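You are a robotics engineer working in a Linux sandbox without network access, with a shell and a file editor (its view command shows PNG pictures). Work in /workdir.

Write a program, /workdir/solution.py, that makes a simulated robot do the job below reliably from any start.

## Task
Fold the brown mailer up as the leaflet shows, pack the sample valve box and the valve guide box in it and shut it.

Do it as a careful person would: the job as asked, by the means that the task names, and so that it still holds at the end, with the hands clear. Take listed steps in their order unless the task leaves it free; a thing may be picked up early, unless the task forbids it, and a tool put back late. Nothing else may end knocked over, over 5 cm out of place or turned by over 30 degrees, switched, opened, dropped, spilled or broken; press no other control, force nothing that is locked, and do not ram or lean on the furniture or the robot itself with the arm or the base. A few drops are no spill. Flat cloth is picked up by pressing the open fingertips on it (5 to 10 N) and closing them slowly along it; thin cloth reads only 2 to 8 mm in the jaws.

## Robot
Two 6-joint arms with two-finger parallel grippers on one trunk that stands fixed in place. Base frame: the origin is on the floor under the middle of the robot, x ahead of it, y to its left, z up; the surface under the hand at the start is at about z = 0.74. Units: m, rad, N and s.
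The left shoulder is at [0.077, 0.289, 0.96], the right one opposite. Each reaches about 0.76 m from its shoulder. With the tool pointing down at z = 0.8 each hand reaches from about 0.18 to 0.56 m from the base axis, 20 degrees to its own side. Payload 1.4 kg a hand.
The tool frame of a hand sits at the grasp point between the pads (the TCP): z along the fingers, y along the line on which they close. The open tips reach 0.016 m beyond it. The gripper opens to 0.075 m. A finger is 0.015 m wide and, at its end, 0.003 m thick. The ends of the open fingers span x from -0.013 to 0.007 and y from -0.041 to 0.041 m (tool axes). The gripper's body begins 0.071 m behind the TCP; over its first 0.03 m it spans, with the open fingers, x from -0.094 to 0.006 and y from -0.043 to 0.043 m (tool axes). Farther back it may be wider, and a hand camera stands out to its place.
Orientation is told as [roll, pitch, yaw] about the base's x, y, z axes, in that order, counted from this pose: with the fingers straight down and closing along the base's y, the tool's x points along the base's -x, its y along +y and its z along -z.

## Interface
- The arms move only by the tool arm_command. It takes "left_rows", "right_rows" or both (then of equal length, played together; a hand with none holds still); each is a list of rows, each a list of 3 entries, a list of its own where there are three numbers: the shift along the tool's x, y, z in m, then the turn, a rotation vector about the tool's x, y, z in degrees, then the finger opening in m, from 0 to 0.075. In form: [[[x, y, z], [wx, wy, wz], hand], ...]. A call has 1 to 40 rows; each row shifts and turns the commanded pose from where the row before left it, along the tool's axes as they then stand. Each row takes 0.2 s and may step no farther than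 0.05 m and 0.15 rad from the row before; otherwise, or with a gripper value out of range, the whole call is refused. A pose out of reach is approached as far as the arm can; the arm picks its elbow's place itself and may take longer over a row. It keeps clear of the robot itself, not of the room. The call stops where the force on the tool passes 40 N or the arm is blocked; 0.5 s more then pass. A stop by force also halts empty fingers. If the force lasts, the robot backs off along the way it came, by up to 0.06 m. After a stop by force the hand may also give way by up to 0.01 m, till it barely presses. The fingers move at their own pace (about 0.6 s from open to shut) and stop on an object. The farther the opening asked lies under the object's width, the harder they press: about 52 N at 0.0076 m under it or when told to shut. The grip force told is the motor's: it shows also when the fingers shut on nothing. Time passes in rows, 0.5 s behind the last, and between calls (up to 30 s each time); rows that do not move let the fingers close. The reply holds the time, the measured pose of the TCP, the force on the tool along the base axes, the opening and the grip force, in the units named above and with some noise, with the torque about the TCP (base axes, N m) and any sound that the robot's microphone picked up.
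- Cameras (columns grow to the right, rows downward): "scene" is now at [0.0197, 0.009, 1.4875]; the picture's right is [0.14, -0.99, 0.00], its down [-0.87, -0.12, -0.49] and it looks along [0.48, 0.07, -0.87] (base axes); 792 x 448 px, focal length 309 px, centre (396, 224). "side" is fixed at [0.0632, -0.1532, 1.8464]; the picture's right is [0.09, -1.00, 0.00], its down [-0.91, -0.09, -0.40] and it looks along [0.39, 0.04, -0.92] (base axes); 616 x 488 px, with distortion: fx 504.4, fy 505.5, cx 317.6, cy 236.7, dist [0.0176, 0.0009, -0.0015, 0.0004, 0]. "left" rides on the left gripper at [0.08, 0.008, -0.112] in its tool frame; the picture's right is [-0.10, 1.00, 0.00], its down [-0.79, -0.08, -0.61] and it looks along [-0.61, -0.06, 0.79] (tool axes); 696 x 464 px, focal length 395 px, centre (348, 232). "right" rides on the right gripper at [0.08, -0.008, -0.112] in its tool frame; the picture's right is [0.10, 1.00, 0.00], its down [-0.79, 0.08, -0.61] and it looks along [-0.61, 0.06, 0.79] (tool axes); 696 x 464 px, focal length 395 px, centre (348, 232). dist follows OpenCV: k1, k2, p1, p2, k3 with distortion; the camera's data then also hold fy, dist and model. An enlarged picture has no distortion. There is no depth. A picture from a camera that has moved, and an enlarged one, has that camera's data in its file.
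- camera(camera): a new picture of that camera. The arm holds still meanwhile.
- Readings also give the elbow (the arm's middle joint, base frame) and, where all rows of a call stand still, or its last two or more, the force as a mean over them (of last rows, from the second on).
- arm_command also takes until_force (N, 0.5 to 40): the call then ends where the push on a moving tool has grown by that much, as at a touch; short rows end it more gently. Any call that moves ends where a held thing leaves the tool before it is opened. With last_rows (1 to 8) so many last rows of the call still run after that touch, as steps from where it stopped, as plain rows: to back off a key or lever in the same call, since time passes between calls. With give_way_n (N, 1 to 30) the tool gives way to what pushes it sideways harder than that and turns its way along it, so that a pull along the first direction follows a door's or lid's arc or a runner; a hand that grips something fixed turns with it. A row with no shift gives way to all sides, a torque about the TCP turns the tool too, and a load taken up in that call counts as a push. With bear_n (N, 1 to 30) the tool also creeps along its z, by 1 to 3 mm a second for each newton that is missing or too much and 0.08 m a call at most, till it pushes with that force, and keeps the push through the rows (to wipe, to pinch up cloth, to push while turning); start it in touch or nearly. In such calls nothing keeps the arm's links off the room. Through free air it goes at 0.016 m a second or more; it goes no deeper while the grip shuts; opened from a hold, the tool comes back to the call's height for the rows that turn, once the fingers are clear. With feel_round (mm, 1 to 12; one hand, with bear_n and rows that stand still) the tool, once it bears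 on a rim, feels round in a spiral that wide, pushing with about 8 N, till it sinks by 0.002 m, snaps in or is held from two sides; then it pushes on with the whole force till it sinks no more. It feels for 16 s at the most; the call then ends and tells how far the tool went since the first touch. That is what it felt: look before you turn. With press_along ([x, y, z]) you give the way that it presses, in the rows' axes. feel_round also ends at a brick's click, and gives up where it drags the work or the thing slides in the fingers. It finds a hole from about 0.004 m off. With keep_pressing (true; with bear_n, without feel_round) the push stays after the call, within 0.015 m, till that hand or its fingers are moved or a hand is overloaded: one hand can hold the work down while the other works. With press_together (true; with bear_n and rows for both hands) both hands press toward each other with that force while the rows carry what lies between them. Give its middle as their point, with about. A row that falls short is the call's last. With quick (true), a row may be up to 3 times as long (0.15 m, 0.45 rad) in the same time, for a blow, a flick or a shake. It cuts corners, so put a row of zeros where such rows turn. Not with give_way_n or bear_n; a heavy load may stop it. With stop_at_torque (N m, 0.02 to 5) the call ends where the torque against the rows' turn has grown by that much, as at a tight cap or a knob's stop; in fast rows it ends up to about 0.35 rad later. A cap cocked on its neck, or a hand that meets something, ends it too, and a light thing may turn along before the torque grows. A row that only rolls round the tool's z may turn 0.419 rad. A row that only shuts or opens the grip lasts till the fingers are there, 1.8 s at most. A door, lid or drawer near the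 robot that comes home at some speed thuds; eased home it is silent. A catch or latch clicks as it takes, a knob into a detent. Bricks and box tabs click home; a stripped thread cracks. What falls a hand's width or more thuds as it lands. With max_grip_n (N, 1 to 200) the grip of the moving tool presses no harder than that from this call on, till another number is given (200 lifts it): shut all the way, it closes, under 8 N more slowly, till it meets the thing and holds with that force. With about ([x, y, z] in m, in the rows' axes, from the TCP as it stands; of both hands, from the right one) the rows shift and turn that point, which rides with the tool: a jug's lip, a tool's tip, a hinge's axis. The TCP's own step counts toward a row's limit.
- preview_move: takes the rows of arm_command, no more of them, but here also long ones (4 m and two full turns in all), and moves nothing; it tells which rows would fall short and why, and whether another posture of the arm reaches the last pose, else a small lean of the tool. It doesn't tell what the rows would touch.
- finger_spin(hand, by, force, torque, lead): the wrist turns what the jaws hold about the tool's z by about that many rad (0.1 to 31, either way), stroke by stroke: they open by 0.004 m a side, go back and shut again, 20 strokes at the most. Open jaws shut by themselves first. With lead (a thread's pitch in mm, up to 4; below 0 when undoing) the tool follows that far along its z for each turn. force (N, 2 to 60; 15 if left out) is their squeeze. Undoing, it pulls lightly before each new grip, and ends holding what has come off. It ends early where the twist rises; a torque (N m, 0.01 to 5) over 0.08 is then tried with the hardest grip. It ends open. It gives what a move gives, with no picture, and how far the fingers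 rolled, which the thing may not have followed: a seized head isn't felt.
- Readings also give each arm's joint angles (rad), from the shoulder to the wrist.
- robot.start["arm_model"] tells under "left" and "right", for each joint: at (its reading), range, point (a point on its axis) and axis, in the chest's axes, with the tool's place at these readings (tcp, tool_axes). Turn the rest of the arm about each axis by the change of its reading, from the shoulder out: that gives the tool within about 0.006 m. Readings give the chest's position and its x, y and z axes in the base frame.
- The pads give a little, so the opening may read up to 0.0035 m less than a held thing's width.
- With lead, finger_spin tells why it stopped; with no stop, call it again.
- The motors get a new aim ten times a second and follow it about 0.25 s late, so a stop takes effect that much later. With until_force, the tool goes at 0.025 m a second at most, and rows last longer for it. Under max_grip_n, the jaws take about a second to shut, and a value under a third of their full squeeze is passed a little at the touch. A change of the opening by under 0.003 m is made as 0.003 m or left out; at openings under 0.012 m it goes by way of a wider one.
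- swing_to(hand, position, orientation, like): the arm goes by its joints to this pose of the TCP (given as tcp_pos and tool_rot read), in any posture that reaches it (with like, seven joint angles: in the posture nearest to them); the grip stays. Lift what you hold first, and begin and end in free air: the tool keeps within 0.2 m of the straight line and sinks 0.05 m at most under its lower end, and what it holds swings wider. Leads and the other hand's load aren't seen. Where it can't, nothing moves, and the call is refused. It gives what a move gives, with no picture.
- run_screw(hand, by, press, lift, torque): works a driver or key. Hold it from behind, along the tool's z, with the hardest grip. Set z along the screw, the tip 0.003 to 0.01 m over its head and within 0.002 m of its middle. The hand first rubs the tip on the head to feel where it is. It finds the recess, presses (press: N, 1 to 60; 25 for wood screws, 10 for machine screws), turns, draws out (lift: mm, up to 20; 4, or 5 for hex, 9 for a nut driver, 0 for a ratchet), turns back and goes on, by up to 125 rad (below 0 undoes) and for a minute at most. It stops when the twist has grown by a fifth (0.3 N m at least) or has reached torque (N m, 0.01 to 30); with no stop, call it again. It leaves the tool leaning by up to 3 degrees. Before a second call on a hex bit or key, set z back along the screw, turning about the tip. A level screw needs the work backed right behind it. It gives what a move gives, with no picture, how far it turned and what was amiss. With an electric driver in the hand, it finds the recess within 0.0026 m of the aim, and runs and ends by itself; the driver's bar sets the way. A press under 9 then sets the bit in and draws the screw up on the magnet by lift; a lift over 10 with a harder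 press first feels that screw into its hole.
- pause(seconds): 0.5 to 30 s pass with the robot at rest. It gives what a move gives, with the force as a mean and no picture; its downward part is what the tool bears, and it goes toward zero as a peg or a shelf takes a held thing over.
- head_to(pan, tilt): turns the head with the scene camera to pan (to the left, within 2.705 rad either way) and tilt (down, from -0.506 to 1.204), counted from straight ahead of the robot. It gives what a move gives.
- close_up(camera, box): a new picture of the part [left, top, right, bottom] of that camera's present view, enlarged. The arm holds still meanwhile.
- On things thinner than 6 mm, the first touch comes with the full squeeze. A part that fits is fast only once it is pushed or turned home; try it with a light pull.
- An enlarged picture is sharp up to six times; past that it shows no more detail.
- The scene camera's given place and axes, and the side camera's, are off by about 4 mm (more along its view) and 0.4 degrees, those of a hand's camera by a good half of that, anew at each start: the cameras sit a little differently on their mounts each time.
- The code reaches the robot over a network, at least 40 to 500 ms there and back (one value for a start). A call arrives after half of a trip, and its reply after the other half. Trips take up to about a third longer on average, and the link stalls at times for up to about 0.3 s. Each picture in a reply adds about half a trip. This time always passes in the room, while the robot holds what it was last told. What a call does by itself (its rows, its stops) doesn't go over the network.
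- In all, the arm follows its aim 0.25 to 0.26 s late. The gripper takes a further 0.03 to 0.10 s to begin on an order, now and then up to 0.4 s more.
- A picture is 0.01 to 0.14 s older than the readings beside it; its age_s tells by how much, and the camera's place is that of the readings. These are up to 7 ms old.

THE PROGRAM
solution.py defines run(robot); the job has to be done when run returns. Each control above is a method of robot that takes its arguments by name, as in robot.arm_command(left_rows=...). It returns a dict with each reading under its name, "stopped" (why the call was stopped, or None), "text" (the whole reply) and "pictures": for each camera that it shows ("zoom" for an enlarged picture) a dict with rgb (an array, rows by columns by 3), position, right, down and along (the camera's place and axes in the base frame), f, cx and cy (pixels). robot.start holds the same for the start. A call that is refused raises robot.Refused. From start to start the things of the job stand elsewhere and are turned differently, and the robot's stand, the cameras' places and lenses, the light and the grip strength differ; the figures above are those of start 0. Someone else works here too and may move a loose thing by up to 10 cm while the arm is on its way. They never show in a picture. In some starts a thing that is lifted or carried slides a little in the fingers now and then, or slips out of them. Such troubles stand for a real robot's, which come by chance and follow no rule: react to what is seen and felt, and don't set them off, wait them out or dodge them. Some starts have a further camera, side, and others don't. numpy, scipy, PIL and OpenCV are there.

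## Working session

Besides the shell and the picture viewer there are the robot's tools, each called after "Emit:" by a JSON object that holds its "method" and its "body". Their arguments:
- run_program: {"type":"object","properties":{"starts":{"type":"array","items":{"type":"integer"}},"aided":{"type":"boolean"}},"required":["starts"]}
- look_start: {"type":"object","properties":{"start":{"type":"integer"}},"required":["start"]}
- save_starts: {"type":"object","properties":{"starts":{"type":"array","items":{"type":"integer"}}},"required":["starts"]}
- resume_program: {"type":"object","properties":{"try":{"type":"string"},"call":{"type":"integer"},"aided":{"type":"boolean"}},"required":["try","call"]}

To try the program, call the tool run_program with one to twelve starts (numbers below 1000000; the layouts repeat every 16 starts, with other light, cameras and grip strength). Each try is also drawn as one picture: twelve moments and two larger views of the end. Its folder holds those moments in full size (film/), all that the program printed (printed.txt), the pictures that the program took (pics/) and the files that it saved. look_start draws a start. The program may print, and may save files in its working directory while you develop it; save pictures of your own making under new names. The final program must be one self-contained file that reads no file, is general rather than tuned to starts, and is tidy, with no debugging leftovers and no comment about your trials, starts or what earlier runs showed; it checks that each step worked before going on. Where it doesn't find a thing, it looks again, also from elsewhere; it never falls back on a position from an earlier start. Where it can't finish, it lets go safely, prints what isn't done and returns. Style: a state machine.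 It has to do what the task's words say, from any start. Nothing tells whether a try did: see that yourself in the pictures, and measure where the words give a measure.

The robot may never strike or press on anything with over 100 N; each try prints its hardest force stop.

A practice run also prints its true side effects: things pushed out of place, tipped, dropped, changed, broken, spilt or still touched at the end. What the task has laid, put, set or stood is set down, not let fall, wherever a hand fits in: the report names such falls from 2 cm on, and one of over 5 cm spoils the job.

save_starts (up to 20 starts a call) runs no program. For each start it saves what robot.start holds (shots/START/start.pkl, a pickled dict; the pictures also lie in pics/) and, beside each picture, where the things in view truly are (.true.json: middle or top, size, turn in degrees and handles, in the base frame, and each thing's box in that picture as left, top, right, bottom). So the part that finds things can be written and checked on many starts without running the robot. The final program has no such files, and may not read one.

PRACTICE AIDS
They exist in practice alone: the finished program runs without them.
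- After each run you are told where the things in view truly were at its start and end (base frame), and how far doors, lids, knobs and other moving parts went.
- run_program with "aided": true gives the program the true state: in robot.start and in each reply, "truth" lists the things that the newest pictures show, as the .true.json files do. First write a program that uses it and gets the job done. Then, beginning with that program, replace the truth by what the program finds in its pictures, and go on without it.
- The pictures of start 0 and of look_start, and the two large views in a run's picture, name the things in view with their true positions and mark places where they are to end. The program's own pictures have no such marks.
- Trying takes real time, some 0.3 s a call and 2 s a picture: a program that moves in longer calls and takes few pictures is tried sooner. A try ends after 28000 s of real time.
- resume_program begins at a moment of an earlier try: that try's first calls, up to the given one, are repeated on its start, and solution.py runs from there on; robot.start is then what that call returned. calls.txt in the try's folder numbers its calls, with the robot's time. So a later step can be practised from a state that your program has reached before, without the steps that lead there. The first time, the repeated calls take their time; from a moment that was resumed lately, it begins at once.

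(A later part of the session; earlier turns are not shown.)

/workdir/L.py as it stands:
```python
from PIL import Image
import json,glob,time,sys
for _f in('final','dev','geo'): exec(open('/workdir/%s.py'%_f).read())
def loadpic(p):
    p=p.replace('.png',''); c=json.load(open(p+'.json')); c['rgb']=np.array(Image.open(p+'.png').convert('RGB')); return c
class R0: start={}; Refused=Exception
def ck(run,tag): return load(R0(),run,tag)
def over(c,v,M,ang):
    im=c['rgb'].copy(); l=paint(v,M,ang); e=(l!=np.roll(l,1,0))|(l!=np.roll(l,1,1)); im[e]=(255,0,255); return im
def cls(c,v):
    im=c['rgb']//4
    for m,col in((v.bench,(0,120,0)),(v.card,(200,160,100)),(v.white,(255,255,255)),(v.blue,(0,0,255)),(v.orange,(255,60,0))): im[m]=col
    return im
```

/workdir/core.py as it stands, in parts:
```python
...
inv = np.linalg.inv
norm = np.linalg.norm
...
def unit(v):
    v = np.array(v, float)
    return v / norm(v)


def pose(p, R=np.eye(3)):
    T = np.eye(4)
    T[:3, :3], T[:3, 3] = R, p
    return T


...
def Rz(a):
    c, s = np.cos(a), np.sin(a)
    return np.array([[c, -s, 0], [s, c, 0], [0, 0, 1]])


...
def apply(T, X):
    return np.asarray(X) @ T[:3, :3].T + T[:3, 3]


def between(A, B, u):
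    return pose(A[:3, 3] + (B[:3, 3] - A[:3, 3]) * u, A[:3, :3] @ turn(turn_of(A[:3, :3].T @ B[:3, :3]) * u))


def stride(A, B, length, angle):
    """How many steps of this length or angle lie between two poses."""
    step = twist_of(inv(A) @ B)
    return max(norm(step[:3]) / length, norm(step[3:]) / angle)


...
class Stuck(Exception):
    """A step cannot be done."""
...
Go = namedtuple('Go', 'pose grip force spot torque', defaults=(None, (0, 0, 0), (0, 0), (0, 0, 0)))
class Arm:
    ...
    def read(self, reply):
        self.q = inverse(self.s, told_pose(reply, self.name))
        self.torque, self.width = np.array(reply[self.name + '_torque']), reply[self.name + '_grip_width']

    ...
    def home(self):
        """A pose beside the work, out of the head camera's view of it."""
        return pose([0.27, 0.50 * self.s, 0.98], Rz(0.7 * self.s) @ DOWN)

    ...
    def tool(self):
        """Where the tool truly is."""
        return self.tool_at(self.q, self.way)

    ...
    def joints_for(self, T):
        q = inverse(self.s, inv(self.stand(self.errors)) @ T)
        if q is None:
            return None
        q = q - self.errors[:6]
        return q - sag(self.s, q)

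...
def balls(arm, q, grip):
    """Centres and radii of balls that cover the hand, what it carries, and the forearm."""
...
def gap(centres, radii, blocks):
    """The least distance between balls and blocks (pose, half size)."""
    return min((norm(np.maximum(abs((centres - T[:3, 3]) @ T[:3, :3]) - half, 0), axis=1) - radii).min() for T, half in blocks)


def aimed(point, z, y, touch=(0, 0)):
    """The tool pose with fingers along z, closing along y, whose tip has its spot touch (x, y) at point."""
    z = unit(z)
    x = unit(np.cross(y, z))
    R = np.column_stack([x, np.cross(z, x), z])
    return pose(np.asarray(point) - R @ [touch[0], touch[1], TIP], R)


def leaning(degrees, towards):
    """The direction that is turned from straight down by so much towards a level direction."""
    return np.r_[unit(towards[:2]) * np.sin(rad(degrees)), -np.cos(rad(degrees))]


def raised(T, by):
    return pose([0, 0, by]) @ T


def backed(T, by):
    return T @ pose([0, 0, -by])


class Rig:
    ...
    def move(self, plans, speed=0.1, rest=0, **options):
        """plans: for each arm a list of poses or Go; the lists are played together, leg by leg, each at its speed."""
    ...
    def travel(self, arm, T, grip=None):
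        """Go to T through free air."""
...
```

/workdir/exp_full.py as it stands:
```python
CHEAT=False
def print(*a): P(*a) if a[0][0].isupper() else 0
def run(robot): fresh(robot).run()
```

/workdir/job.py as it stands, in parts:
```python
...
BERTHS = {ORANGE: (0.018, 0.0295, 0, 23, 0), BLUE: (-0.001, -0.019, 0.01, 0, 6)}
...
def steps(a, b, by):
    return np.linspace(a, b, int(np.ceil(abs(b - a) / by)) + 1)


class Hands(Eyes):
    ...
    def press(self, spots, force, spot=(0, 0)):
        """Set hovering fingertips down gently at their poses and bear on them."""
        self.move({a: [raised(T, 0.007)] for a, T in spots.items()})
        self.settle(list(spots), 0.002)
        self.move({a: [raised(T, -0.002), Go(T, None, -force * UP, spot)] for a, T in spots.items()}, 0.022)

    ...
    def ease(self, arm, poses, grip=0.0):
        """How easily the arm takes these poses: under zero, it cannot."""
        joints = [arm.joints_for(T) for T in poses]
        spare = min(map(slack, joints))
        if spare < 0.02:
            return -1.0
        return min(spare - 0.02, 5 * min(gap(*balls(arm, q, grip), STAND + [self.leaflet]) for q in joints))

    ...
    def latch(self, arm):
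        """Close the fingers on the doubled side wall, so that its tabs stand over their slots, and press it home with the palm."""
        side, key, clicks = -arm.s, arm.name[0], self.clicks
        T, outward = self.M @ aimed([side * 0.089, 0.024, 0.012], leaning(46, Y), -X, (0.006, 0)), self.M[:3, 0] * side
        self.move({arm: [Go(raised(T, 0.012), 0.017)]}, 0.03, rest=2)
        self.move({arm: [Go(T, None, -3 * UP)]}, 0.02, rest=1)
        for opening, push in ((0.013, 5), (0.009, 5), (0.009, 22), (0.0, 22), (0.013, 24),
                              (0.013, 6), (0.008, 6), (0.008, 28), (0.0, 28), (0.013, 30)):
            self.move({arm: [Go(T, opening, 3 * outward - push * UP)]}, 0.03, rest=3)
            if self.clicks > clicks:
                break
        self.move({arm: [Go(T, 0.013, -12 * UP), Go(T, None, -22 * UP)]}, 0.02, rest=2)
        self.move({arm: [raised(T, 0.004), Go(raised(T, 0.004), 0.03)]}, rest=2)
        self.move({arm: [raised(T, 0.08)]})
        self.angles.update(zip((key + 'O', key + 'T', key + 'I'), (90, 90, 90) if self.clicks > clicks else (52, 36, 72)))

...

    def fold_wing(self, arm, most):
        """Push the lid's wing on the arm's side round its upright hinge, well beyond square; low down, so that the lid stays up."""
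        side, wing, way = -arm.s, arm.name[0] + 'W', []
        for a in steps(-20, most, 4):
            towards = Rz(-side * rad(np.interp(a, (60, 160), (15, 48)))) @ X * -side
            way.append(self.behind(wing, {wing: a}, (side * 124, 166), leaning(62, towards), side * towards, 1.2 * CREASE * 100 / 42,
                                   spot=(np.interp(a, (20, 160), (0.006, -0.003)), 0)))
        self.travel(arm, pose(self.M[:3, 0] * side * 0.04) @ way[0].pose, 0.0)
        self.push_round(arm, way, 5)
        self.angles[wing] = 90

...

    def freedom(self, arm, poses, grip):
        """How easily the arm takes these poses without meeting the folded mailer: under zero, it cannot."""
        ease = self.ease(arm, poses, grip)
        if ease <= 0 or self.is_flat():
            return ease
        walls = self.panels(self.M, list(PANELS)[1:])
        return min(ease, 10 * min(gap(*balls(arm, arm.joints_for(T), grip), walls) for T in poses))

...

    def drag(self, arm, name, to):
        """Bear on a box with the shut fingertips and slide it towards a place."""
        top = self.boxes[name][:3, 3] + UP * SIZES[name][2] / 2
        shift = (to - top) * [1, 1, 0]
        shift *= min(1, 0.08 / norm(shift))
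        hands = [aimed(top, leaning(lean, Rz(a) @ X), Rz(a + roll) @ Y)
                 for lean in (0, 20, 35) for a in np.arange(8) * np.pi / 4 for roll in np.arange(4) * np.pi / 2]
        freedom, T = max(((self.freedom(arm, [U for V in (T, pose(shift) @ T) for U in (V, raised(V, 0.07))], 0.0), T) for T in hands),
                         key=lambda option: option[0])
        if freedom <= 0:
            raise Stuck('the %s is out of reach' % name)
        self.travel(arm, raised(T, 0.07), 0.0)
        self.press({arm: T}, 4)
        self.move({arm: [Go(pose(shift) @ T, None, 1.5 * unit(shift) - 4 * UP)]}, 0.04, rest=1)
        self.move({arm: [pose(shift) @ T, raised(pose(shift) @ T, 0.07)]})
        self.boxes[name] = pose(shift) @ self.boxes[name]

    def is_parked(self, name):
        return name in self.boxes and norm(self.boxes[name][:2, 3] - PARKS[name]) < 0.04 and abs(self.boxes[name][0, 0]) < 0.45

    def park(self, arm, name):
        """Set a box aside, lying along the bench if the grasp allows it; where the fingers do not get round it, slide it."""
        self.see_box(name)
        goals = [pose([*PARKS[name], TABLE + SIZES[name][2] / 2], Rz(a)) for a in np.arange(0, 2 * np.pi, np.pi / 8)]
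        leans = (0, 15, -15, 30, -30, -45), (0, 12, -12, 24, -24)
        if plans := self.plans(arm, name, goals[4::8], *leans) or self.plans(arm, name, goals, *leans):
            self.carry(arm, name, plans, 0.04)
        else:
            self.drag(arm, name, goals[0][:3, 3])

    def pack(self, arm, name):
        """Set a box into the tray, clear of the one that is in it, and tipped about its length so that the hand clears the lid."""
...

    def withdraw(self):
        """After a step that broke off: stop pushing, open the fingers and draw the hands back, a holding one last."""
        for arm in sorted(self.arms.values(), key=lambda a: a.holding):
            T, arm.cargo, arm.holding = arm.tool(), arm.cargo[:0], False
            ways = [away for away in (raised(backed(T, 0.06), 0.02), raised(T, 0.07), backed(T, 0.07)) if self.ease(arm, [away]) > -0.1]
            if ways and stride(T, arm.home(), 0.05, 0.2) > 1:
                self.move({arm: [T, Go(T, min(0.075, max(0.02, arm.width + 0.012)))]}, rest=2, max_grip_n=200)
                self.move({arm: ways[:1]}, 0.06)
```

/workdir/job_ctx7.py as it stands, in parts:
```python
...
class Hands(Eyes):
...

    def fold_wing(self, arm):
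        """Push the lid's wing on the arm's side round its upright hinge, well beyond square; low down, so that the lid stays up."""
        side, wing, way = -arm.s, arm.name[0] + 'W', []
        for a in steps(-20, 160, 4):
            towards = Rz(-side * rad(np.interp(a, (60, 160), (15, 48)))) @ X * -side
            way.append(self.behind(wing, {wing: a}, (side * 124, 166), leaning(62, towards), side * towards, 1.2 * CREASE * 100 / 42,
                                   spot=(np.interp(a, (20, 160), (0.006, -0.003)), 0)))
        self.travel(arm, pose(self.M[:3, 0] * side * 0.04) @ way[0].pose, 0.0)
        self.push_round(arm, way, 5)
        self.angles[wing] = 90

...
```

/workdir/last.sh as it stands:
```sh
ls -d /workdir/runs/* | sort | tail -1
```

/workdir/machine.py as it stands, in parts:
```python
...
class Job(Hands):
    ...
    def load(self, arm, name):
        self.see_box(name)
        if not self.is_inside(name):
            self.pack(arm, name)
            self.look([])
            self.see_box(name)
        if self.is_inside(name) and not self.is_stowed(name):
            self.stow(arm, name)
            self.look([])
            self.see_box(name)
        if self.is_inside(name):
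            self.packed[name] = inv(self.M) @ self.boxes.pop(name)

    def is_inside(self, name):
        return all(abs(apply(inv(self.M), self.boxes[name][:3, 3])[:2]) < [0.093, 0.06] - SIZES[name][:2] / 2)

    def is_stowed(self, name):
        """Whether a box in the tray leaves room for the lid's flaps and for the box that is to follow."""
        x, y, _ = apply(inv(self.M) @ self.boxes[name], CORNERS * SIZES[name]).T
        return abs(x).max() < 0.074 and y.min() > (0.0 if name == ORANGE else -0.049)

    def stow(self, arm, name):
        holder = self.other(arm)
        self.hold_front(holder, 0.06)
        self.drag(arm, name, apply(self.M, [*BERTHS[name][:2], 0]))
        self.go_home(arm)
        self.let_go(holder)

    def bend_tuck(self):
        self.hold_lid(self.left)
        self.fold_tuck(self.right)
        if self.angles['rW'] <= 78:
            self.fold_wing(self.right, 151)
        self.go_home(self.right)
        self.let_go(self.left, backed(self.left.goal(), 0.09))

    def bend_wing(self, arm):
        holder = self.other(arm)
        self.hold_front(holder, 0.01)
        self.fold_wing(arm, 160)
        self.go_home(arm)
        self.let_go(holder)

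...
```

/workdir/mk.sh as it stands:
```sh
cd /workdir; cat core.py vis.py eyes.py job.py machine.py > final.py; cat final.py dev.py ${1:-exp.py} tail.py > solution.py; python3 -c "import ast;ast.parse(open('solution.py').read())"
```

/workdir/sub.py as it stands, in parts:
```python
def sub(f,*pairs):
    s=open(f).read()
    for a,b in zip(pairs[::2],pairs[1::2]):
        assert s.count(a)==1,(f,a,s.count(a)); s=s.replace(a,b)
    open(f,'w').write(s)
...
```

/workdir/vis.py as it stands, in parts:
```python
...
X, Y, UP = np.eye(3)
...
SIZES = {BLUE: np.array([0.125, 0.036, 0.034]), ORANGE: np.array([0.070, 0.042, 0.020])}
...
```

```bash
cd /workdir; cat core.py
```

```text
import itertools
import re
from collections import Counter, namedtuple
from functools import partial

import cv2
import numpy as np
from scipy.optimize import least_squares, minimize
from scipy.spatial.transform import Rotation

inv = np.linalg.inv
norm = np.linalg.norm
rad = np.radians

# ---------------------------------------------------------------- geometry


def unit(v):
    v = np.array(v, float)
    return v / norm(v)


def pose(p, R=np.eye(3)):
    T = np.eye(4)
    T[:3, :3], T[:3, 3] = R, p
    return T


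def turn(v):
    """Rotation matrix of a rotation vector."""
    return cv2.Rodrigues(np.array(v, float))[0]


def turn_of(R):
    return Rotation.from_matrix(R).as_rotvec()


def Rx(a):
    c, s = np.cos(a), np.sin(a)
    return np.array([[1, 0, 0], [0, c, -s], [0, s, c]])


def Ry(a):
    c, s = np.cos(a), np.sin(a)
    return np.array([[c, 0, s], [0, 1, 0], [-s, 0, c]])


def Rz(a):
    c, s = np.cos(a), np.sin(a)
    return np.array([[c, -s, 0], [s, c, 0], [0, 0, 1]])


def twist(x):
    return pose(x[:3], turn(x[3:]))


def twist_of(T):
    return np.r_[T[:3, 3], turn_of(T[:3, :3])]


def apply(T, X):
    return np.asarray(X) @ T[:3, :3].T + T[:3, 3]


def between(A, B, u):
    return pose(A[:3, 3] + (B[:3, 3] - A[:3, 3]) * u, A[:3, :3] @ turn(turn_of(A[:3, :3].T @ B[:3, :3]) * u))


def stride(A, B, length, angle):
    """How many steps of this length or angle lie between two poses."""
    step = twist_of(inv(A) @ B)
    return max(norm(step[:3]) / length, norm(step[3:]) / angle)


def on_table(x):
    return pose([x[0], x[1], TABLE], Rz(x[2]))


def flat_of(M):
    return np.array([M[0, 3], M[1, 3], np.arctan2(M[1, 0], M[0, 0])])


# ---------------------------------------------------------------- the arms

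TABLE = 0.74
SIDE = {'left': 1.0, 'right': -1.0}
DOWN = np.diag([-1.0, 1.0, -1.0])
LIMITS = np.array([[-2.583, -1.536, 0.035, -1.536, 0.035, -2.059], [3.019, 2.059, 3.054, 1.536, 3.107, 2.059]])
UPPER, FORE, FORE_BEND, WRIST = 0.264, np.hypot(0.245, 0.06), np.arctan2(0.06, 0.245), 0.074
HAND = np.array([0.044, 0.0, 0.1663])
TIP = 0.015
FLEX = np.array([0, 0.7, 1.8, 6.2, 4.7, 0]) / 1000      # rad for each N m of weight
PLAY = np.array([2.7, 0.8, 0.3, 0.6, 1.2, 0.7]) / 1000  # backlash, rad
LAG = np.array([4.3, 13.3, 9.0, 10.5, 9.5, 8.0]) / 1000  # how far friction holds a joint behind its aim
STIFF = np.array([75, 75, 75, 10, 10, 10])              # N m for each rad between a joint and its aim


def links(s, q):
    """Joint places, the two axes across the wrist, and the tool pose of the arm on side s."""
    R = Rz(-s * q[0])
    p0 = np.array([0.06, 0.3 * s, 0.96])
    p1 = p0 + R @ [0.02, 0, 0]
    R = R @ Ry(q[1])
    p2 = p1 + R @ [0, 0, UPPER]
    R = R @ Ry(q[2] - np.pi / 2)
    p3 = p2 + R @ [0.245, 0, 0.06]
    R = R @ Ry(q[3] - np.pi / 2)
    p4 = p3 - R[:, 2] * WRIST
    tool = R @ Rx(s * (q[4] - np.pi / 2)) @ Rz(s * q[5]) @ DOWN
    return [p0, p1, p2, p3, p4], R, pose(p4 + tool @ HAND, tool)


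def forward(s, q):
    return links(s, q)[2]


def inverse(s, T):
    """Joint angles for a tool pose; None where it is too far."""
    W = T[:3, 3] - T[:3, :3] @ HAND - [0.06, 0.3 * s, 0.96]
    heading = np.arctan2(W[1], W[0])
    R = Rz(-heading) @ T[:3, :3] @ DOWN
    a, b, c = np.arctan2(R[0, 2], R[2, 2]), -np.arcsin(np.clip(R[1, 2], -1, 1)), np.arctan2(R[1, 0], R[1, 1])
    r, z = np.hypot(W[0], W[1]) - 0.02 + WRIST * np.sin(a), W[2] + WRIST * np.cos(a)
    cos = (r * r + z * z - UPPER ** 2 - FORE ** 2) / (2 * UPPER * FORE)
    if abs(cos) > 1:
        return None
    bend = np.arccos(cos)
    q2 = np.arctan2(r, z) - np.arctan2(FORE * np.sin(bend), UPPER + FORE * cos)
    q3 = bend + FORE_BEND
    return np.array([-s * heading, q2, q3, (a - q2 - q3) % (2 * np.pi) - np.pi, np.pi / 2 + s * b, s * c])


def slack(q):
    return -1.0 if q is None else min((q - LIMITS[0]).min(), (LIMITS[1] - q).min())


def sag(s, q):
    """How far the arm's weight bends each joint beyond its motor."""
    p, R, T = links(s, q)
    centres = np.array([(p[1] + p[2]) / 2, (p[2] + p[3]) / 2, (p[3] + p[4]) / 2, p[4] + T[:3, 2] * 0.02,
                        p[4] + T[:3, :3] @ [0.005, 0, 0.075]])
    weights = np.array([1.3, 1.0, 0.45, 0.4, 0.7]) * 9.81
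    torque = np.zeros(6)
    for j, axis in zip(range(1, 5), (R[:, 1], R[:, 1], R[:, 1], s * R[:, 0])):
        lever = weights[j - 1:] @ (centres[j - 1:] - p[j])
        torque[j] = lever[0] * axis[1] - lever[1] * axis[0]
    return FLEX * torque


def yielding(s, q, wrench):
    """How far beyond q the motors must aim for the tool to push with this force and torque."""
    p, R, T = links(s, q)
    axes = np.array([[0, 0, -s], R[:, 1], R[:, 1], R[:, 1], s * R[:, 0], -s * T[:3, 2]])
    return np.sum(axes * (np.cross(T[:3, 3] - np.array(p + p[-1:]), wrench[:3]) + wrench[3:]), axis=1) / STIFF


def told_pose(reply, name):
    return pose(reply[name + '_tcp_pos'], Rotation.from_euler('xyz', reply[name + '_tool_rot']).as_matrix() @ DOWN)


class Stuck(Exception):
    """A step cannot be done."""


# A place on a hand's way: tool pose, opening, the force it exerts, the spot (x, y) of the fingertip that does, and a further torque.
Go = namedtuple('Go', 'pose grip force spot torque', defaults=(None, (0, 0, 0), (0, 0), (0, 0, 0)))


class Arm:
    """One arm: its errors (joint offsets, stand, camera mount), what it was told and where it is."""
    SPREAD = np.array([0.035] * 6 + [0.01, 0.006, 0.005, 0.008, 0.012, 0.001] + [0.002] * 3 + [0.004] * 3)

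    def __init__(self, name, reply):
        self.name, self.s = name, SIDE[name]
        self.errors = np.zeros(18)
        self.way = np.zeros(6)
        self.cargo, self.holding = np.zeros((0, 5)), False
        self.read(reply)
        self.lose(reply)
        self.grip = min(0.075, self.width)
        right, down, along = [-0.0974 * self.s, 0.9952, 0], [-0.7871, -0.077 * self.s, -0.612], [-0.6091, -0.0597 * self.s, 0.7908]
        self.mount = pose([0.0795, 0.0077 * self.s, -0.1129], Rotation.from_matrix(np.column_stack([right, down, along])).as_matrix())

    def read(self, reply):
        self.q = inverse(self.s, told_pose(reply, self.name))
        self.torque, self.width = np.array(reply[self.name + '_torque']), reply[self.name + '_grip_width']

    def lose(self, reply):
        """The commanded pose is no longer known: take the measured one for it."""
        self.told, self.aim, self.lost = told_pose(reply, self.name), self.q.copy(), True
        self.lead, self.wrench = np.zeros(6), np.zeros(6)

    def home(self):
        """A pose beside the work, out of the head camera's view of it."""
        return pose([0.27, 0.50 * self.s, 0.98], Rz(0.7 * self.s) @ DOWN)

    def stand(self, e):
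        foot = np.array([0.06, 0.3 * self.s, 0.96])
        R = turn(e[9:12])
        return pose(foot + e[6:9] - R @ foot, R)

    def tool_at(self, q, way, e=None):
        e = self.errors if e is None else e
        return self.stand(e) @ forward(self.s, q + e[:6] + sag(self.s, q) - PLAY * way)

    def camera_at(self, q, way, e=None):
        e = self.errors if e is None else e
        return self.tool_at(q, way, e) @ self.mount @ twist(e[12:])

    def tool(self):
        """Where the tool truly is."""
        return self.tool_at(self.q, self.way)

    def goal(self):
        """Where the tool was last sent."""
        return self.tool_at(self.aim, np.zeros(6))

    def joints_for(self, T):
        q = inverse(self.s, inv(self.stand(self.errors)) @ T)
        if q is None:
            return None
        q = q - self.errors[:6]
        return q - sag(self.s, q)

    def order(self, q, grip, wrench):
        """The pose to command for joint angles q, aimed ahead by what friction and the push take."""
        step = q - self.aim
        self.way = np.clip(self.way + step / 0.004, -1, 1)
        self.lead = np.clip(self.lead + 3 * step, -LAG, LAG) if abs(step).max() > 1e-6 else self.lead
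        self.aim, self.wrench = q, wrench
        beyond = yielding(self.s, q, wrench)
        beyond /= max(1, stride(forward(self.s, q), forward(self.s, q + beyond), 0.125, np.pi))
        q = q + self.lead + PLAY * self.way + beyond
        return forward(self.s, np.clip(q, LIMITS[0] + 0.012, LIMITS[1] - 0.012)), grip

    def rows(self, T, grip, parts):
        """Rows that lead the commanded pose to T."""
        rows = []
        for left in range(parts, 0, -1):
            U = between(self.told, T, 1 / left)
            step = twist_of(inv(self.told) @ U)
            self.told, self.grip = U, self.grip + (grip - self.grip) / left
            rows.append([step[:3].tolist(), np.degrees(step[3:]).tolist(), float(np.clip(self.grip, 0, 0.075))])
        return rows


# Balls round the hand, in tool axes: centre, radius, and which finger carries it.
BALLS = np.array([[0, 0, 6, 11, 1], [0, 0, 6, 11, -1], [-12, 3, -17, 22, 1], [-12, -3, -17, 22, -1],
                  [-28, 8, -45, 36, 1], [-28, -8, -45, 36, -1], [-18, 22, -77, 34, 0], [-18, -22, -77, 34, 0],
                  [-70, 22, -75, 36, 0], [-70, -22, -75, 36, 0], [-44, 0, -120, 34, 0], [-44, 0, -166, 44, 0],
                  [40, 0, -125, 16, 0], [90, 0, -120, 28, 0]]) / [1000, 1000, 1000, 1000, 1]
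STAND = [(pose([0, 0, 0.885]), [0.17, 0.44, 0.03]), (pose([-0.05, 0, 1.2]), [0.1, 0.08, 0.45])]
LEAFLET = (pose([0.68, -0.48, 0.9], Rz(-0.22)), [0.15, 0.36, 0.25])
BENCH = (pose([0.6, 0, TABLE - 0.1]), [0.6, 1.0, 0.1])


def balls(arm, q, grip):
    """Centres and radii of balls that cover the hand, what it carries, and the forearm."""
    p, R, T = links(arm.s, q + arm.errors[:6])
    parts = np.vstack([BALLS, arm.cargo])
    hand = apply(T, parts[:, :3] + np.outer(parts[:, 4], [0, grip / 2, 0]))
    motor = [p[4] + R[:, 0] * 0.066, (p[3] + p[4]) / 2 + R[:, 0] * 0.055]
    fore = [p[3] + (p[2] - p[3]) * u for u in (0, 0.25, 0.5, 0.75, 1)]
    return apply(arm.stand(arm.errors), np.vstack([hand, motor, fore])), np.r_[parts[:, 3], 0.042, 0.038, [0.05] * 5]


def gap(centres, radii, blocks):
    """The least distance between balls and blocks (pose, half size)."""
    return min((norm(np.maximum(abs((centres - T[:3, 3]) @ T[:3, :3]) - half, 0), axis=1) - radii).min() for T, half in blocks)


def aimed(point, z, y, touch=(0, 0)):
    """The tool pose with fingers along z, closing along y, whose tip has its spot touch (x, y) at point."""
    z = unit(z)
    x = unit(np.cross(y, z))
    R = np.column_stack([x, np.cross(z, x), z])
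    return pose(np.asarray(point) - R @ [touch[0], touch[1], TIP], R)


def leaning(degrees, towards):
    """The direction that is turned from straight down by so much towards a level direction."""
    return np.r_[unit(towards[:2]) * np.sin(rad(degrees)), -np.cos(rad(degrees))]


def raised(T, by):
    return pose([0, 0, by]) @ T


def backed(T, by):
    return T @ pose([0, 0, -by])


class Rig:
    """Both arms, and ways through free air."""

    def __init__(self, robot):
        self.robot = robot
        self.arms = {name: Arm(name, robot.start) for name in SIDE}
        self.left, self.right = self.arms['left'], self.arms['right']
        self.reply = robot.start
        self.leaflet = LEAFLET
        self.clicks = 0

    def other(self, arm):
        return self.right if arm is self.left else self.left

    def obstacles(self):
        return []

    def take(self, reply):
        for arm in self.arms.values():
            arm.read(reply)
        self.reply = reply
        self.clicks += str(reply.get('heard', '')).count('click')
        return reply

    def follow(self, paths, rest=0, **options):
        """paths: for each arm equally many (joint angles, opening, wrench), one for each row."""
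        marks = list(zip(*(p + p[-1:] * rest for p in paths.values())))
        rows, origin = {a: [] for a in paths}, []
        for index, mark in enumerate(marks):
            orders = {a: a.order(*m) for a, m in zip(paths, mark)}
            parts = 1 + int(max(stride(a.told, T, 0.045, 0.14) for a, (T, _) in orders.items()))
            origin += [index] * parts
            for a, (T, grip) in orders.items():
                rows[a] += a.rows(T, grip, parts)
        for k in range(0, len(origin), 40):
            reply = self.take(self.robot.arm_command(**{a.name + '_rows': r[k:k + 40] for a, r in rows.items()}, **options))
            trouble = reply['stopped'] or next((v for k, v in reply.items() if 'out of reach' in k), None)
            if trouble:
                row = re.search(r'row (\d+)', trouble)
                row = min(k + int(row.group(1)), len(origin)) - 1 if row else k
                holds = {a: (a.aim, a.grip, a.wrench) for a in self.arms.values() if a not in rows and a.wrench.any()}
                for arm in self.arms.values() if reply['stopped'] else rows:
                    arm.lose(reply)
                for arm in rows:
                    arm.grip = rows[arm][row][2]
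                if 'left the tool' not in trouble or any(len(a.cargo) for a in rows):
                    raise Stuck('a move was cut short: %s' % trouble)
                ahead = marks[min(origin[row] + 1, len(marks) - 1):]
                paths = {**dict(zip(paths, zip(*ahead))), **{a: [hold] * len(ahead) for a, hold in holds.items()}}
                return self.follow({a: [(*path[0][:2], path[0][2] * u) for u in (0.25, 0.5, 0.75)] + list(path)
                                    for a, path in paths.items()}, **options)

    def move(self, plans, speed=0.1, rest=0, **options):
        """plans: for each arm a list of poses or Go; the lists are played together, leg by leg, each at its speed."""
        at = {a: (a.goal(), a.grip, a.wrench) for a in plans}
        paths = {a: [] for a in plans}
        for k in range(max(len(p) for p in plans.values())):
            to = {}
            for a, p in plans.items():
                go = p[min(k, len(p) - 1)]
                go = go if isinstance(go, Go) else Go(go)
                torque = np.cross(go.pose[:3, :3] @ [*go.spot, TIP], go.force) + go.torque
                to[a] = (go.pose, at[a][1] if go.grip is None else go.grip, np.r_[go.force, torque])
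            v = speed[min(k, len(speed) - 1)] if isinstance(speed, list) else speed
            count = 1 + int(max(max(stride(at[a][0], to[a][0], 0.2 * v, min(0.11, 1.2 * v)), norm(to[a][2] - at[a][2]) / 6) for a in plans))
            for a in plans:
                for u in np.arange(1, count + 1) / count:
                    q = a.joints_for(between(at[a][0], to[a][0], u))
                    if slack(q) < 0.015:
                        raise Stuck('the %s arm does not reach' % a.name)
                    paths[a].append((q, *(was + (now - was) * u for was, now in zip(at[a][1:], to[a][1:]))))
            at = to
        self.follow(paths, rest, **options)

    def settle(self, arms, within=0.0012, tries=3):
        """Nudge free arms until they are where they were sent."""
        for _ in range(tries):
            astray = [a for a in arms if stride(a.tool(), a.goal(), within, 12 * within) > 1]
            if not astray:
                break
            for a in astray:
                miss = a.aim + PLAY * a.way - a.q
                big = abs(miss) > 0.0015
                same = np.sign(miss) == np.sign(a.lead)
                more = np.clip(a.lead + miss, -2.5 * LAG, 2.5 * LAG)
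                a.lead = np.where(big, np.where(same, more, 0.9 * LAG * np.sign(miss)), a.lead)
                a.way = np.where(big, np.clip(a.way + miss / 0.004, -1, 1), a.way)
            self.follow({a: [(a.aim, a.grip, a.wrench)] for a in astray})

    def room(self, arm, q, grip, blocks, others):
        """How much room the arm has at these joint angles."""
        centres, radii = balls(arm, q, grip)
        apart = (norm(centres[:, None] - others[0], axis=2) - radii[:, None] - others[1]).min()
        return min(gap(centres, radii, blocks), apart - 0.01, gap(centres[:-1], radii[:-1], STAND))

    def way_to(self, arm, T, grip):
        """Joint angles, row by row, on a clear way to T; None if there is none."""
        end = arm.joints_for(T)
        if slack(end) < 0.02:
            return None
        other = self.other(arm)
        others, blocks = balls(other, other.q, other.width), [BENCH, self.leaflet] + self.obstacles()
        wide = max(grip, arm.grip)
        needs = [min(0.02, self.room(arm, q, wide, blocks, others) - 0.002) for q in (arm.aim, end)]
        ends = arm.goal()[:3, 3], T[:3, 3]

        def leg(a, b):
            count = int(np.ceil(max(abs(b - a).max() / 0.1, 1)))
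            while True:
                path = [a + (b - a) * u for u in np.linspace(0, 1, count + 1)]
                tools = [forward(arm.s, q) for q in path]
                steps = np.array([twist_of(inv(A) @ B) for A, B in zip(tools, tools[1:])])
                if norm(steps[:, :3], axis=1).max() < 0.03 and norm(steps[:, 3:], axis=1).max() < 0.105:
                    break
                count += 1 + count // 4
            for q, tool in zip(path[1:], tools[1:]):
                need = min(n + 0.2 * max(0, norm(tool[:3, 3] - p) - 0.04) for n, p in zip(needs, ends))
                if self.room(arm, q, wide, blocks, others) < min(0.02, need):
                    return None
            return path[1:]

        def escapes(U):
            near = [raised(U, 0.07), backed(U, 0.08), raised(U, 0.15), raised(backed(U, 0.08), 0.08)]
            near += [pose(Rz(a) @ [0.06, 0, 0.04]) @ U for a in np.arange(4) * np.pi / 2]
            return [q for q in map(arm.joints_for, near) if slack(q) > 0.02]

        # Two trees of clear legs grow from the ends until one can be joined to the other.
        trees, chance = [[[arm.aim]], [[end]]], np.random.default_rng(0)
        tries = [escapes(arm.goal()), escapes(T)]
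        direct = leg(arm.aim, end)
        for count in range(0 if direct else 600):
            k = count % 2
            if tries[k]:
                branch, q = trees[k][0], tries[k].pop(0)
            else:
                branch = trees[k][chance.integers(len(trees[k]))]
                pull = arm.joints_for(arm.home()) - branch[-1]
                q = branch[-1] + pull * chance.uniform(0, 1) ** 3 + chance.normal(0, chance.uniform(0.04, 0.3), 6)
            twig = slack(q) > 0.02 and leg(branch[-1], q)
            if twig:
                trees[k].append(branch + twig)
                for facing in sorted(trees[1 - k], key=lambda b: norm(b[-1] - q))[:2]:
                    out, back = (trees[k][-1], facing) if k == 0 else (facing, trees[k][-1])
                    bridge = leg(out[-1], back[-1])
                    if bridge:
                        return out[1:] + bridge + back[-2::-1]
        return direct

    def travel(self, arm, T, grip=None):
        """Go to T through free air."""
        grip = arm.grip if grip is None else grip
        path = self.way_to(arm, T, grip)
        if path is None:
            raise Stuck('the %s arm finds no clear way' % arm.name)
        self.follow({arm: [(q, grip, np.zeros(6)) for q in path]})
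        if arm.lost:
            self.retell(arm)

    def retell(self, arm):
        """Tell the robot the arm's pose afresh, so that rows count from a known place."""
        told = forward(arm.s, arm.aim)
        rot = Rotation.from_matrix(told[:3, :3] @ DOWN).as_euler('xyz')
        self.take(self.robot.swing_to(hand=arm.name, position=told[:3, 3].tolist(), orientation=rot.tolist(),
                                      like=[*arm.aim[:2], 0.0, *arm.aim[2:]]))
        arm.told, arm.lead, arm.lost = told, np.zeros(6), False

    def go_home(self, *arms):
        for arm in arms or (self.left, self.right):
            if norm(twist_of(inv(arm.goal()) @ arm.home())) > 0.05:
                self.travel(arm, arm.home())

    def pause(self, seconds):
        self.take(self.robot.pause(seconds=seconds))

    def picture(self, name):
        return self.robot.camera(camera=name)['pictures'][name]
```

```bash
cd /workdir; cat eyes.py; cat sub.py; cat sm.sh; cat lv.py
```

```text
SIGHT = unit([-0.4, 0, 0.9])  # where a hand's camera looks past the fingers, in the tool's axes


class Eyes(Rig):
    """What is known of the mailer, the two boxes and the leaflet, and the looks that keep it up to date."""

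    def __init__(self, robot):
        super().__init__(robot)
        self.M, self.angles = None, dict.fromkeys(PANELS, 0)
        self.boxes, self.packed = {}, {}  # the poses of the boxes on the bench, and of those in the mailer in its axes
        self.mounting, self.pan, self.wide = np.eye(4), None, None
        self.sights = {name: [] for name in SIDE}

    def is_flat(self):
        return not any(self.angles.values())

    def panels(self, M, names):
        """Blocks round some panels of the mailer at M."""
        blocks, places = [], frames(self.angles)
        for name in names:
            low, high = OUTLINES[name].min(0), OUTLINES[name].max(0)
            blocks.append((M @ places[name] @ pose((low + high) / 2), (high - low) / 2 + 0.002 * UP))
        return blocks

    def box_blocks(self):
        return [(B, SIZES[name] / 2) for name, B in self.boxes.items()]

    def obstacles(self):
        return self.box_blocks() + ([] if self.M is None else self.panels(self.M, PANELS))

    def head_view(self, pan=0.0):
        if pan != self.pan:
            self.take(self.robot.head_to(pan=pan, tilt=1.08))
        self.pan, self.wide = pan, View(self.picture('scene'), self.mounting)
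        return self.wide

    def hand_view(self, arm):
        self.pause(0.5)
        view = View(self.picture(arm.name))
        view.place = arm.camera_at(arm.q, arm.way)
        return view

    def enlarged(self, points):
        """An enlarged picture of the head camera that takes in these points."""
        wide = self.wide if self.pan == 0 else self.head_view()
        pixels = wide.pixels(points)
        box = np.clip([pixels.min(0) - 16, pixels.max(0) + 16], 0, wide.shape[::-1]).astype(int)
        return View(self.robot.close_up(camera='scene', box=box.ravel().tolist())['pictures']['zoom'], self.mounting)

    def mailer_view(self, *poses):
        """An enlarged picture of the mailer, as it was last seen and with each of these sets of angles."""
        places = [frames({**self.angles, **angles}) for angles in ({}, *poses)]
        return self.enlarged(np.vstack([apply(self.M @ place[name], OUTLINES[name]) for place in places for name in PANELS]))

    def search(self, what, find, sure):
        """Look for a thing until it is seen: straight ahead, to both sides, then from each hand."""
        for pan in (0.0, 0.5, -0.5):
            found, score = find(self.head_view(pan))
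            if score > sure:
                return found
        for arm in self.arms.values():
            self.travel(arm, pose([0.36, 0.24 * arm.s, 1.08], Ry(-0.7) @ DOWN))
            found, score = find(self.hand_view(arm))
            self.go_home(arm)
            if score > sure:
                return found
        raise Stuck('the %s is not to be seen' % what)

    def see_blank(self):
        """Find the flat blank. As it lies on the bench, it also shows how the head camera sits on its mount."""
        self.M = self.search('flat mailer', find_blank, 0.6)
        view = self.mailer_view()
        seen, _, count = fit_blank(view, inv(view.place) @ self.M, (0.01, 0.02), (20, 12, 8, 6, 4, 3))
        if count < 100:
            raise Stuck('the edges of the flat mailer are not clear')
        self.M = on_table(flat_of(view.place @ seen))
        self.mounting = self.mounting @ inv(view.place) @ self.M @ inv(seen)

    def see_mailer(self, choices):
        """Measure the mailer's place and the angles that the last step may have changed."""
        for _ in range(3):
            M, angles, astray = fit_mailer(self.mailer_view(*itertools.chain(*choices)), self.M, self.angles, choices)
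            if astray < 0.1:
                self.M, self.angles = M, angles
                return
            self.M = self.search('mailer', lambda view: find_mailer(view, M, angles), 0.6)
        raise Stuck('the shape of the mailer is not clear')

    def see_lid(self, arm, choices):
        """Measure the lid from the side, as the head camera looks along a lid that is partly down."""
        towards = self.M[:3, 0] * arm.s
        R = aimed([0, 0, 0], leaning(38, towards), np.cross(UP, towards))[:3, :3]
        self.travel(arm, pose(apply(self.M, UP * 0.08) - R @ (arm.mount[:3, 3] + SIGHT * 0.34), R), 0.075)
        _, angles, astray = fit_mailer(self.hand_view(arm), self.M, self.angles, choices)
        self.go_home(arm)
        if astray > 0.1:
            raise Stuck('the lid is not clear')
        self.angles = angles

    def approach(self, arm, T, grip=None):
        """Bring a hand next to the mailer, and see that this still lies where it did."""
        self.travel(arm, T, grip)
        if likeness(self.mailer_view())(self.M, self.angles).share > 0.08:
            raise Stuck('the mailer is no longer where it was seen')

    def see_box(self, name):
        self.boxes.pop(name, None)
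        B = self.search(name, lambda view: find_box(view, name), 0.35)
        view = self.enlarged(B[:3, 3] + 0.07 * np.array([X, -X, Y, -Y]))
        if not self.is_flat():  # the front wall may hide part of it
            view.card &= paint(view, self.M, self.angles) != 1 + list(PANELS).index('F')
        closer, share = fit_box(view, name, B)
        self.boxes[name] = closer if share > 0.3 else B

    def viewpoints(self, arm, count):
        """Tool poses from which the hand's camera sees the flat blank, and that differ much in all joints."""
        chance, found, other = np.random.default_rng(len(self.sights[arm.name])), [], self.other(arm)
        others, blocks = balls(other, other.q, other.width), [BENCH, self.leaflet] + self.obstacles()
        for _ in range(2000):
            z = leaning(chance.uniform(0, 60), Rz(chance.uniform(0, 7)) @ X)
            R = aimed([0, 0, 0], z, Rz(chance.uniform(0, 7)) @ X)[:3, :3]
            target = apply(self.M, [0, 0.03, 0]) + [*chance.uniform(-0.06, 0.06, 2), 0]
            T = pose(target - R @ (arm.mount[:3, 3] + SIGHT * chance.uniform(0.26, 0.34)), R)
            q = arm.joints_for(T)
            if slack(q) > 0.1 and (R @ SIGHT)[2] < -0.6 and self.room(arm, q, 0.075, blocks, others) > 0.03:
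                found.append((q, T))
        chosen = found[:1]
        while len(chosen) < min(count, len(found)):
            chosen.append(max(found, key=lambda f: min(norm((f[0] - c[0]) * [2, 2, 1.5, 1, 1, 0.5]) for c in chosen)))
        return [T for q, T in sorted(chosen, key=lambda c: c[0][5])]

    def learn_arm(self, arm, count):
        """Find the arm's errors from its camera's pictures of the flat blank."""
        sights, M = list(self.sights[arm.name]), self.M
        for T in self.viewpoints(arm, count):
            if self.way_to(arm, T, 0.075):
                self.travel(arm, T, 0.075)
                view = self.hand_view(arm)
                search = ((0.02, 0.07), (40, 28, 18, 10, 6, 4, 4)) if len(sights) < 4 else ((0.01, 0.03), (20, 12, 6, 4, 4))
                seen, weight, points = fit_blank(view, inv(view.place) @ M, *search)
                if points > 60:
                    sights.append((arm.q, arm.way, M, seen, weight))
                    calibrate(arm, sights)
        self.go_home(arm)
        self.see_blank()
        if stride(M, self.M, 0.002, 0.01) > 1:
            calibrate(arm, self.sights[arm.name])
            raise Stuck('the mailer has been moved')
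        self.sights[arm.name] = sights
def sub(f,*pairs):
    s=open(f).read()
    for a,b in zip(pairs[::2],pairs[1::2]):
        assert s.count(a)==1,(f,a,s.count(a)); s=s.replace(a,b)
    open(f,'w').write(s)
def between(f,a,b,new):
    s=open(f).read(); i=s.index(a); j=s.index(b,i) if b else len(s); open(f,'w').write(s[:i]+new+s[j:])
# sh sm.sh RUN : the unusual lines of each try
for d in runs/$1_*; do echo "== $d"; grep -v -E "left the tool|heard click|leaflet" $d/out.txt | awk '/^   vis/ {n=split($0,a,/[() ]+/); if (n<=6 && a[3]^2+a[4]^2<6) next} /^[0-9]+ / {k=$0; sub(/^[0-9]+ /,"",k); sub(/:.*/,"",k); if (k!=last && !bad && k !~ /^shut/) {last=k; next}; last=k; bad=0} /BROKE/ {bad=1} {print}' | cut -c1-${2:-190}; done
import sys,pickle
exec(open('/workdir/L.py').read())
def logs(d):
    f=open(d+'/log.pkl','rb'); o=[]
    while True:
        try: o.append(pickle.load(f))
        except EOFError: return o
if __name__=='__main__':
    import subprocess
    d=subprocess.check_output(['sh','last.sh']).decode().strip() if sys.argv[1]=='-' else sorted(glob.glob('/workdir/runs/'+sys.argv[1].replace('_','_start')))[-1]
    if sys.argv[2][0]=='r':
        eye=eval(sys.argv[2][1:] or '(-650,-450,450)'); E={e['n']:e for e in logs(d)}; ims=[]
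        for n in map(int,sys.argv[3:]):
            e=E[max(k for k in E if k<=n)]; h={k:v[:2] for k,v in e['hands'].items()}; an=truth_angles(e['truth'])
            ims.append(render(h,e['M'],an,eye=eye,size=(420,320),f=900,text='%d %s'%(e['n'],e['tag']))); print(e['n'],clearances(h,e['M'],an))
        sheet(ims,3); sys.exit()
    a,b=int(sys.argv[2]),int(sys.argv[3]); only=sys.argv[4].split(',') if len(sys.argv)>4 else None; hands=sys.argv[5] if len(sys.argv)>5 else 'lr'; M0=None
    def v(x): return ','.join('%d'%round(k) for k in x)
    for e in logs(d):
        if a<=e['n']<=b and 'travel' not in e['tag']:
            s='%d %s'%(e['n'],e['tag'][:7]); Mi=inv(e['M'])
            for h,(T,w,G,F,ff) in e['hands'].items():
                if h[0] in hands and (abs(T[1,3])<0.47 or T[2,3]<0.95): s+=' %s(%s) e%s F%s w%.1f/%d'%(h[0].upper(),v(apply(Mi@T,[0,0,TIP])*1000),v(Mi[:3,:3]@(T-G)[:3,3]*1000),v(Mi[:3,:3]@F),w*1000,ff)
            t=[t for t in e['truth'] if t['name']=='brown mailer']; Mt=truth_M(e['truth']); M0=Mt if M0 is None else M0
            an=truth_angles(e['truth']); print(s,' '.join('%s=%.0f'%(k,an[k]) for k in only or an if k in an and (only or abs(an[k])>1.5)),'M',v(flat_of(inv(M0)@Mt)*[1e3,1e3,57.3]),'^%d'%t[0]['tilt'] if t[0]['tilt'] else '')
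```

```bash
cd /workdir; tail -22 runs/061_start205/printed.txt | cut -c1-330; tail -8 runs/061_start205/calls.txt | cut -c1-400; ls runs/061_start205 runs/061_start205/film; nproc
```

```text
get to know the left arm
get to know the right arm
put the sample valve box aside
put the valve guide box aside
bring the mailer within reach
bring the mailer within reach
get to know the left arm well
get to know the right arm well
crease the front wall
raise the front wall
lift the edge of the tuck flap
raise the back wall
bring the mailer within reach
fold in the right ears
fold in the left ears
roll the right side wall home
roll the left side wall home
  broke off: a move was cut short: row 3 (row 3: the arm would meet the robot's body; short by 0.004 m and 0.017 rad)
  broke off: a move was cut short: row 1 (row 1: the arm would meet the robot's body; short by 0.013 m and 0.0 rad)
  broke off: a move was cut short: row 1 (row 1: the arm would meet the robot's body; short by 0.029 m and 0.017 rad)
  broke off: a move was cut short: row 1 (row 1: the arm would meet the robot's body; short by 0.029 m and 0.017 rad)
Not done: roll the left side wall home; pack the valve guide box; pack the sample valve box; fold the tuck flap; fold the right wing of the lid; fold the left wing of the lid; shut the lid
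364 809.2 s arm_command
365 810.5 s arm_command
366 811.9 s arm_command
367 813.1 s arm_command
368 814.5 s arm_command
369 815.3 s arm_command
370 816.1 s arm_command
371 817.0 s arm_command
runs/061_start205:
calls.txt
film
film.png
pics
printed.txt
solution.py

runs/061_start205/film:
00_0s.png
01_24s.png
02_68s.png
03_94s.png
04_137s.png
05_205s.png
06_303s.png
07_365s.png
08_461s.png
09_553s.png
10_688s.png
11_817s.png
2
```

```bash
cd /workdir; cat > e.py <<'F'
exec(open('sub.py').read())
sub('machine.py',"self.fold_wing(self.right, 151)","self.fold_wing(self.right)","self.fold_wing(arm, 160)","self.fold_wing(arm)",
"""        if self.is_inside(name) and not self.is_stowed(name):
            self.stow(arm, name)
""","""        if self.is_inside(name) and not self.is_stowed(name) and (way := self.drag_way(arm, name, apply(self.M, [*BERTHS[name][:2], 0]))):
            self.stow(arm, name, way)
""",
"""    def stow(self, arm, name):""","""    def stow(self, arm, name, way):""",
"self.drag(arm, name, apply(self.M, [*BERTHS[name][:2], 0]))\n        self.go_home","self.drag(arm, name, way)\n        self.go_home")
sub('job.py',"def fold_wing(self, arm, most):","def fold_wing(self, arm):","steps(-20, most, 4)","steps(-20, 160, 4)",
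"self.move({arm: [raised(T, 0.08)]})\n        self.angles.update(zip","self.move({arm: [pose(self.M[:3, :3] @ [0, 0.02, 0.07]) @ T]})\n        self.angles.update(zip",
"def freedom(self, arm, poses, grip):","def freedom(self, arm, poses, grip, near=0.0):",
"return min(ease, 10 * min(gap(*balls(arm, arm.joints_for(T), grip), walls) for T in poses))","return min(ease, 10 * (near + min(gap(*balls(arm, arm.joints_for(T), grip), walls) for T in poses)))",
"""        else:
            self.drag(arm, name, goals[0][:3, 3])
""","""        elif way := self.drag_way(arm, name, goals[0][:3, 3]):
            self.drag(arm, name, way)
        else:
            raise Stuck('the %s is out of reach' % name)
""")
between('job.py',"    def drag(self, arm, name, to):","    def is_parked",'''    def drag_way(self, arm, name, to):
        """Poses from and to which the shut fingertips can slide a box by its top towards a place; None if there are none."""
        top = self.boxes[name][:3, 3] + UP * SIZES[name][2] / 2
        shift = (to - top) * [1, 1, 0]
        shift = pose(shift * min(1, 0.08 / norm(shift)))
        hands = [aimed(top, leaning(lean, self.M[:3, :3] @ Rz(a) @ X), self.M[:3, :3] @ Rz(a + roll) @ Y)
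                 for lean in (0, 15, 30) for a in np.arange(8) * np.pi / 4 for roll in np.arange(4) * np.pi / 2]
        freedom, T = max(((self.freedom(arm, [T, shift @ T, raised(T, 0.07), raised(shift @ T, 0.07)], 0.0, 0.015), T) for T in hands),
                         key=lambda option: option[0])
        return (T, shift @ T) if freedom > 0 else None

    def drag(self, arm, name, way):
        start, end = way
        self.travel(arm, raised(start, 0.07), 0.0)
        self.press({arm: start}, 4)
        self.move({arm: [Go(end, None, 1.5 * unit((end - start)[:3, 3]) - 4 * UP)]}, 0.04, rest=1)
        self.move({arm: [end, raised(end, 0.07)]})
        self.boxes[name] = end @ inv(start) @ self.boxes[name]

''')
between('job.py',"    def withdraw(self):",None,'''    def withdraw(self):
        """After a step that broke off: stop pushing, open the fingers and draw the hands back, a holding one last."""
        for arm in sorted(self.arms.values(), key=lambda a: a.holding):
            T, arm.cargo, arm.holding = arm.tool(), arm.cargo[:0], False
            ways = raised(backed(T, 0.06), 0.02), raised(T, 0.07), backed(T, 0.07), pose([0.025, 0, 0.05]) @ T
            ways = sorted((away for away in ways if self.ease(arm, [away]) > -0.1), key=lambda away: self.ease(arm, [away]) < 0.1)
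            if ways and stride(T, arm.home(), 0.05, 0.2) > 1:
                self.move({arm: [T, Go(T, min(0.075, max(0.02, arm.width + 0.012)))]}, rest=2, max_grip_n=200)
                for away in ways:
                    with suppress(Stuck):
                        self.move({arm: [away]}, 0.06)
                        break
''')
sub('core.py',"from functools import partial","from contextlib import suppress\nfrom functools import partial")
F
python3 e.py; sh mk.sh exp_full.py; timeout 200 python3 fake.py 0 2>&1 | tail -5
```

```text
275 fold the left wing of the li:  (372 8 -91) t0
   lid L=90 T=90 M(468 -64 0)-82/0
301 shut the lid:  (372 8 -91) t0
The mailer is folded, packed and shut.
```

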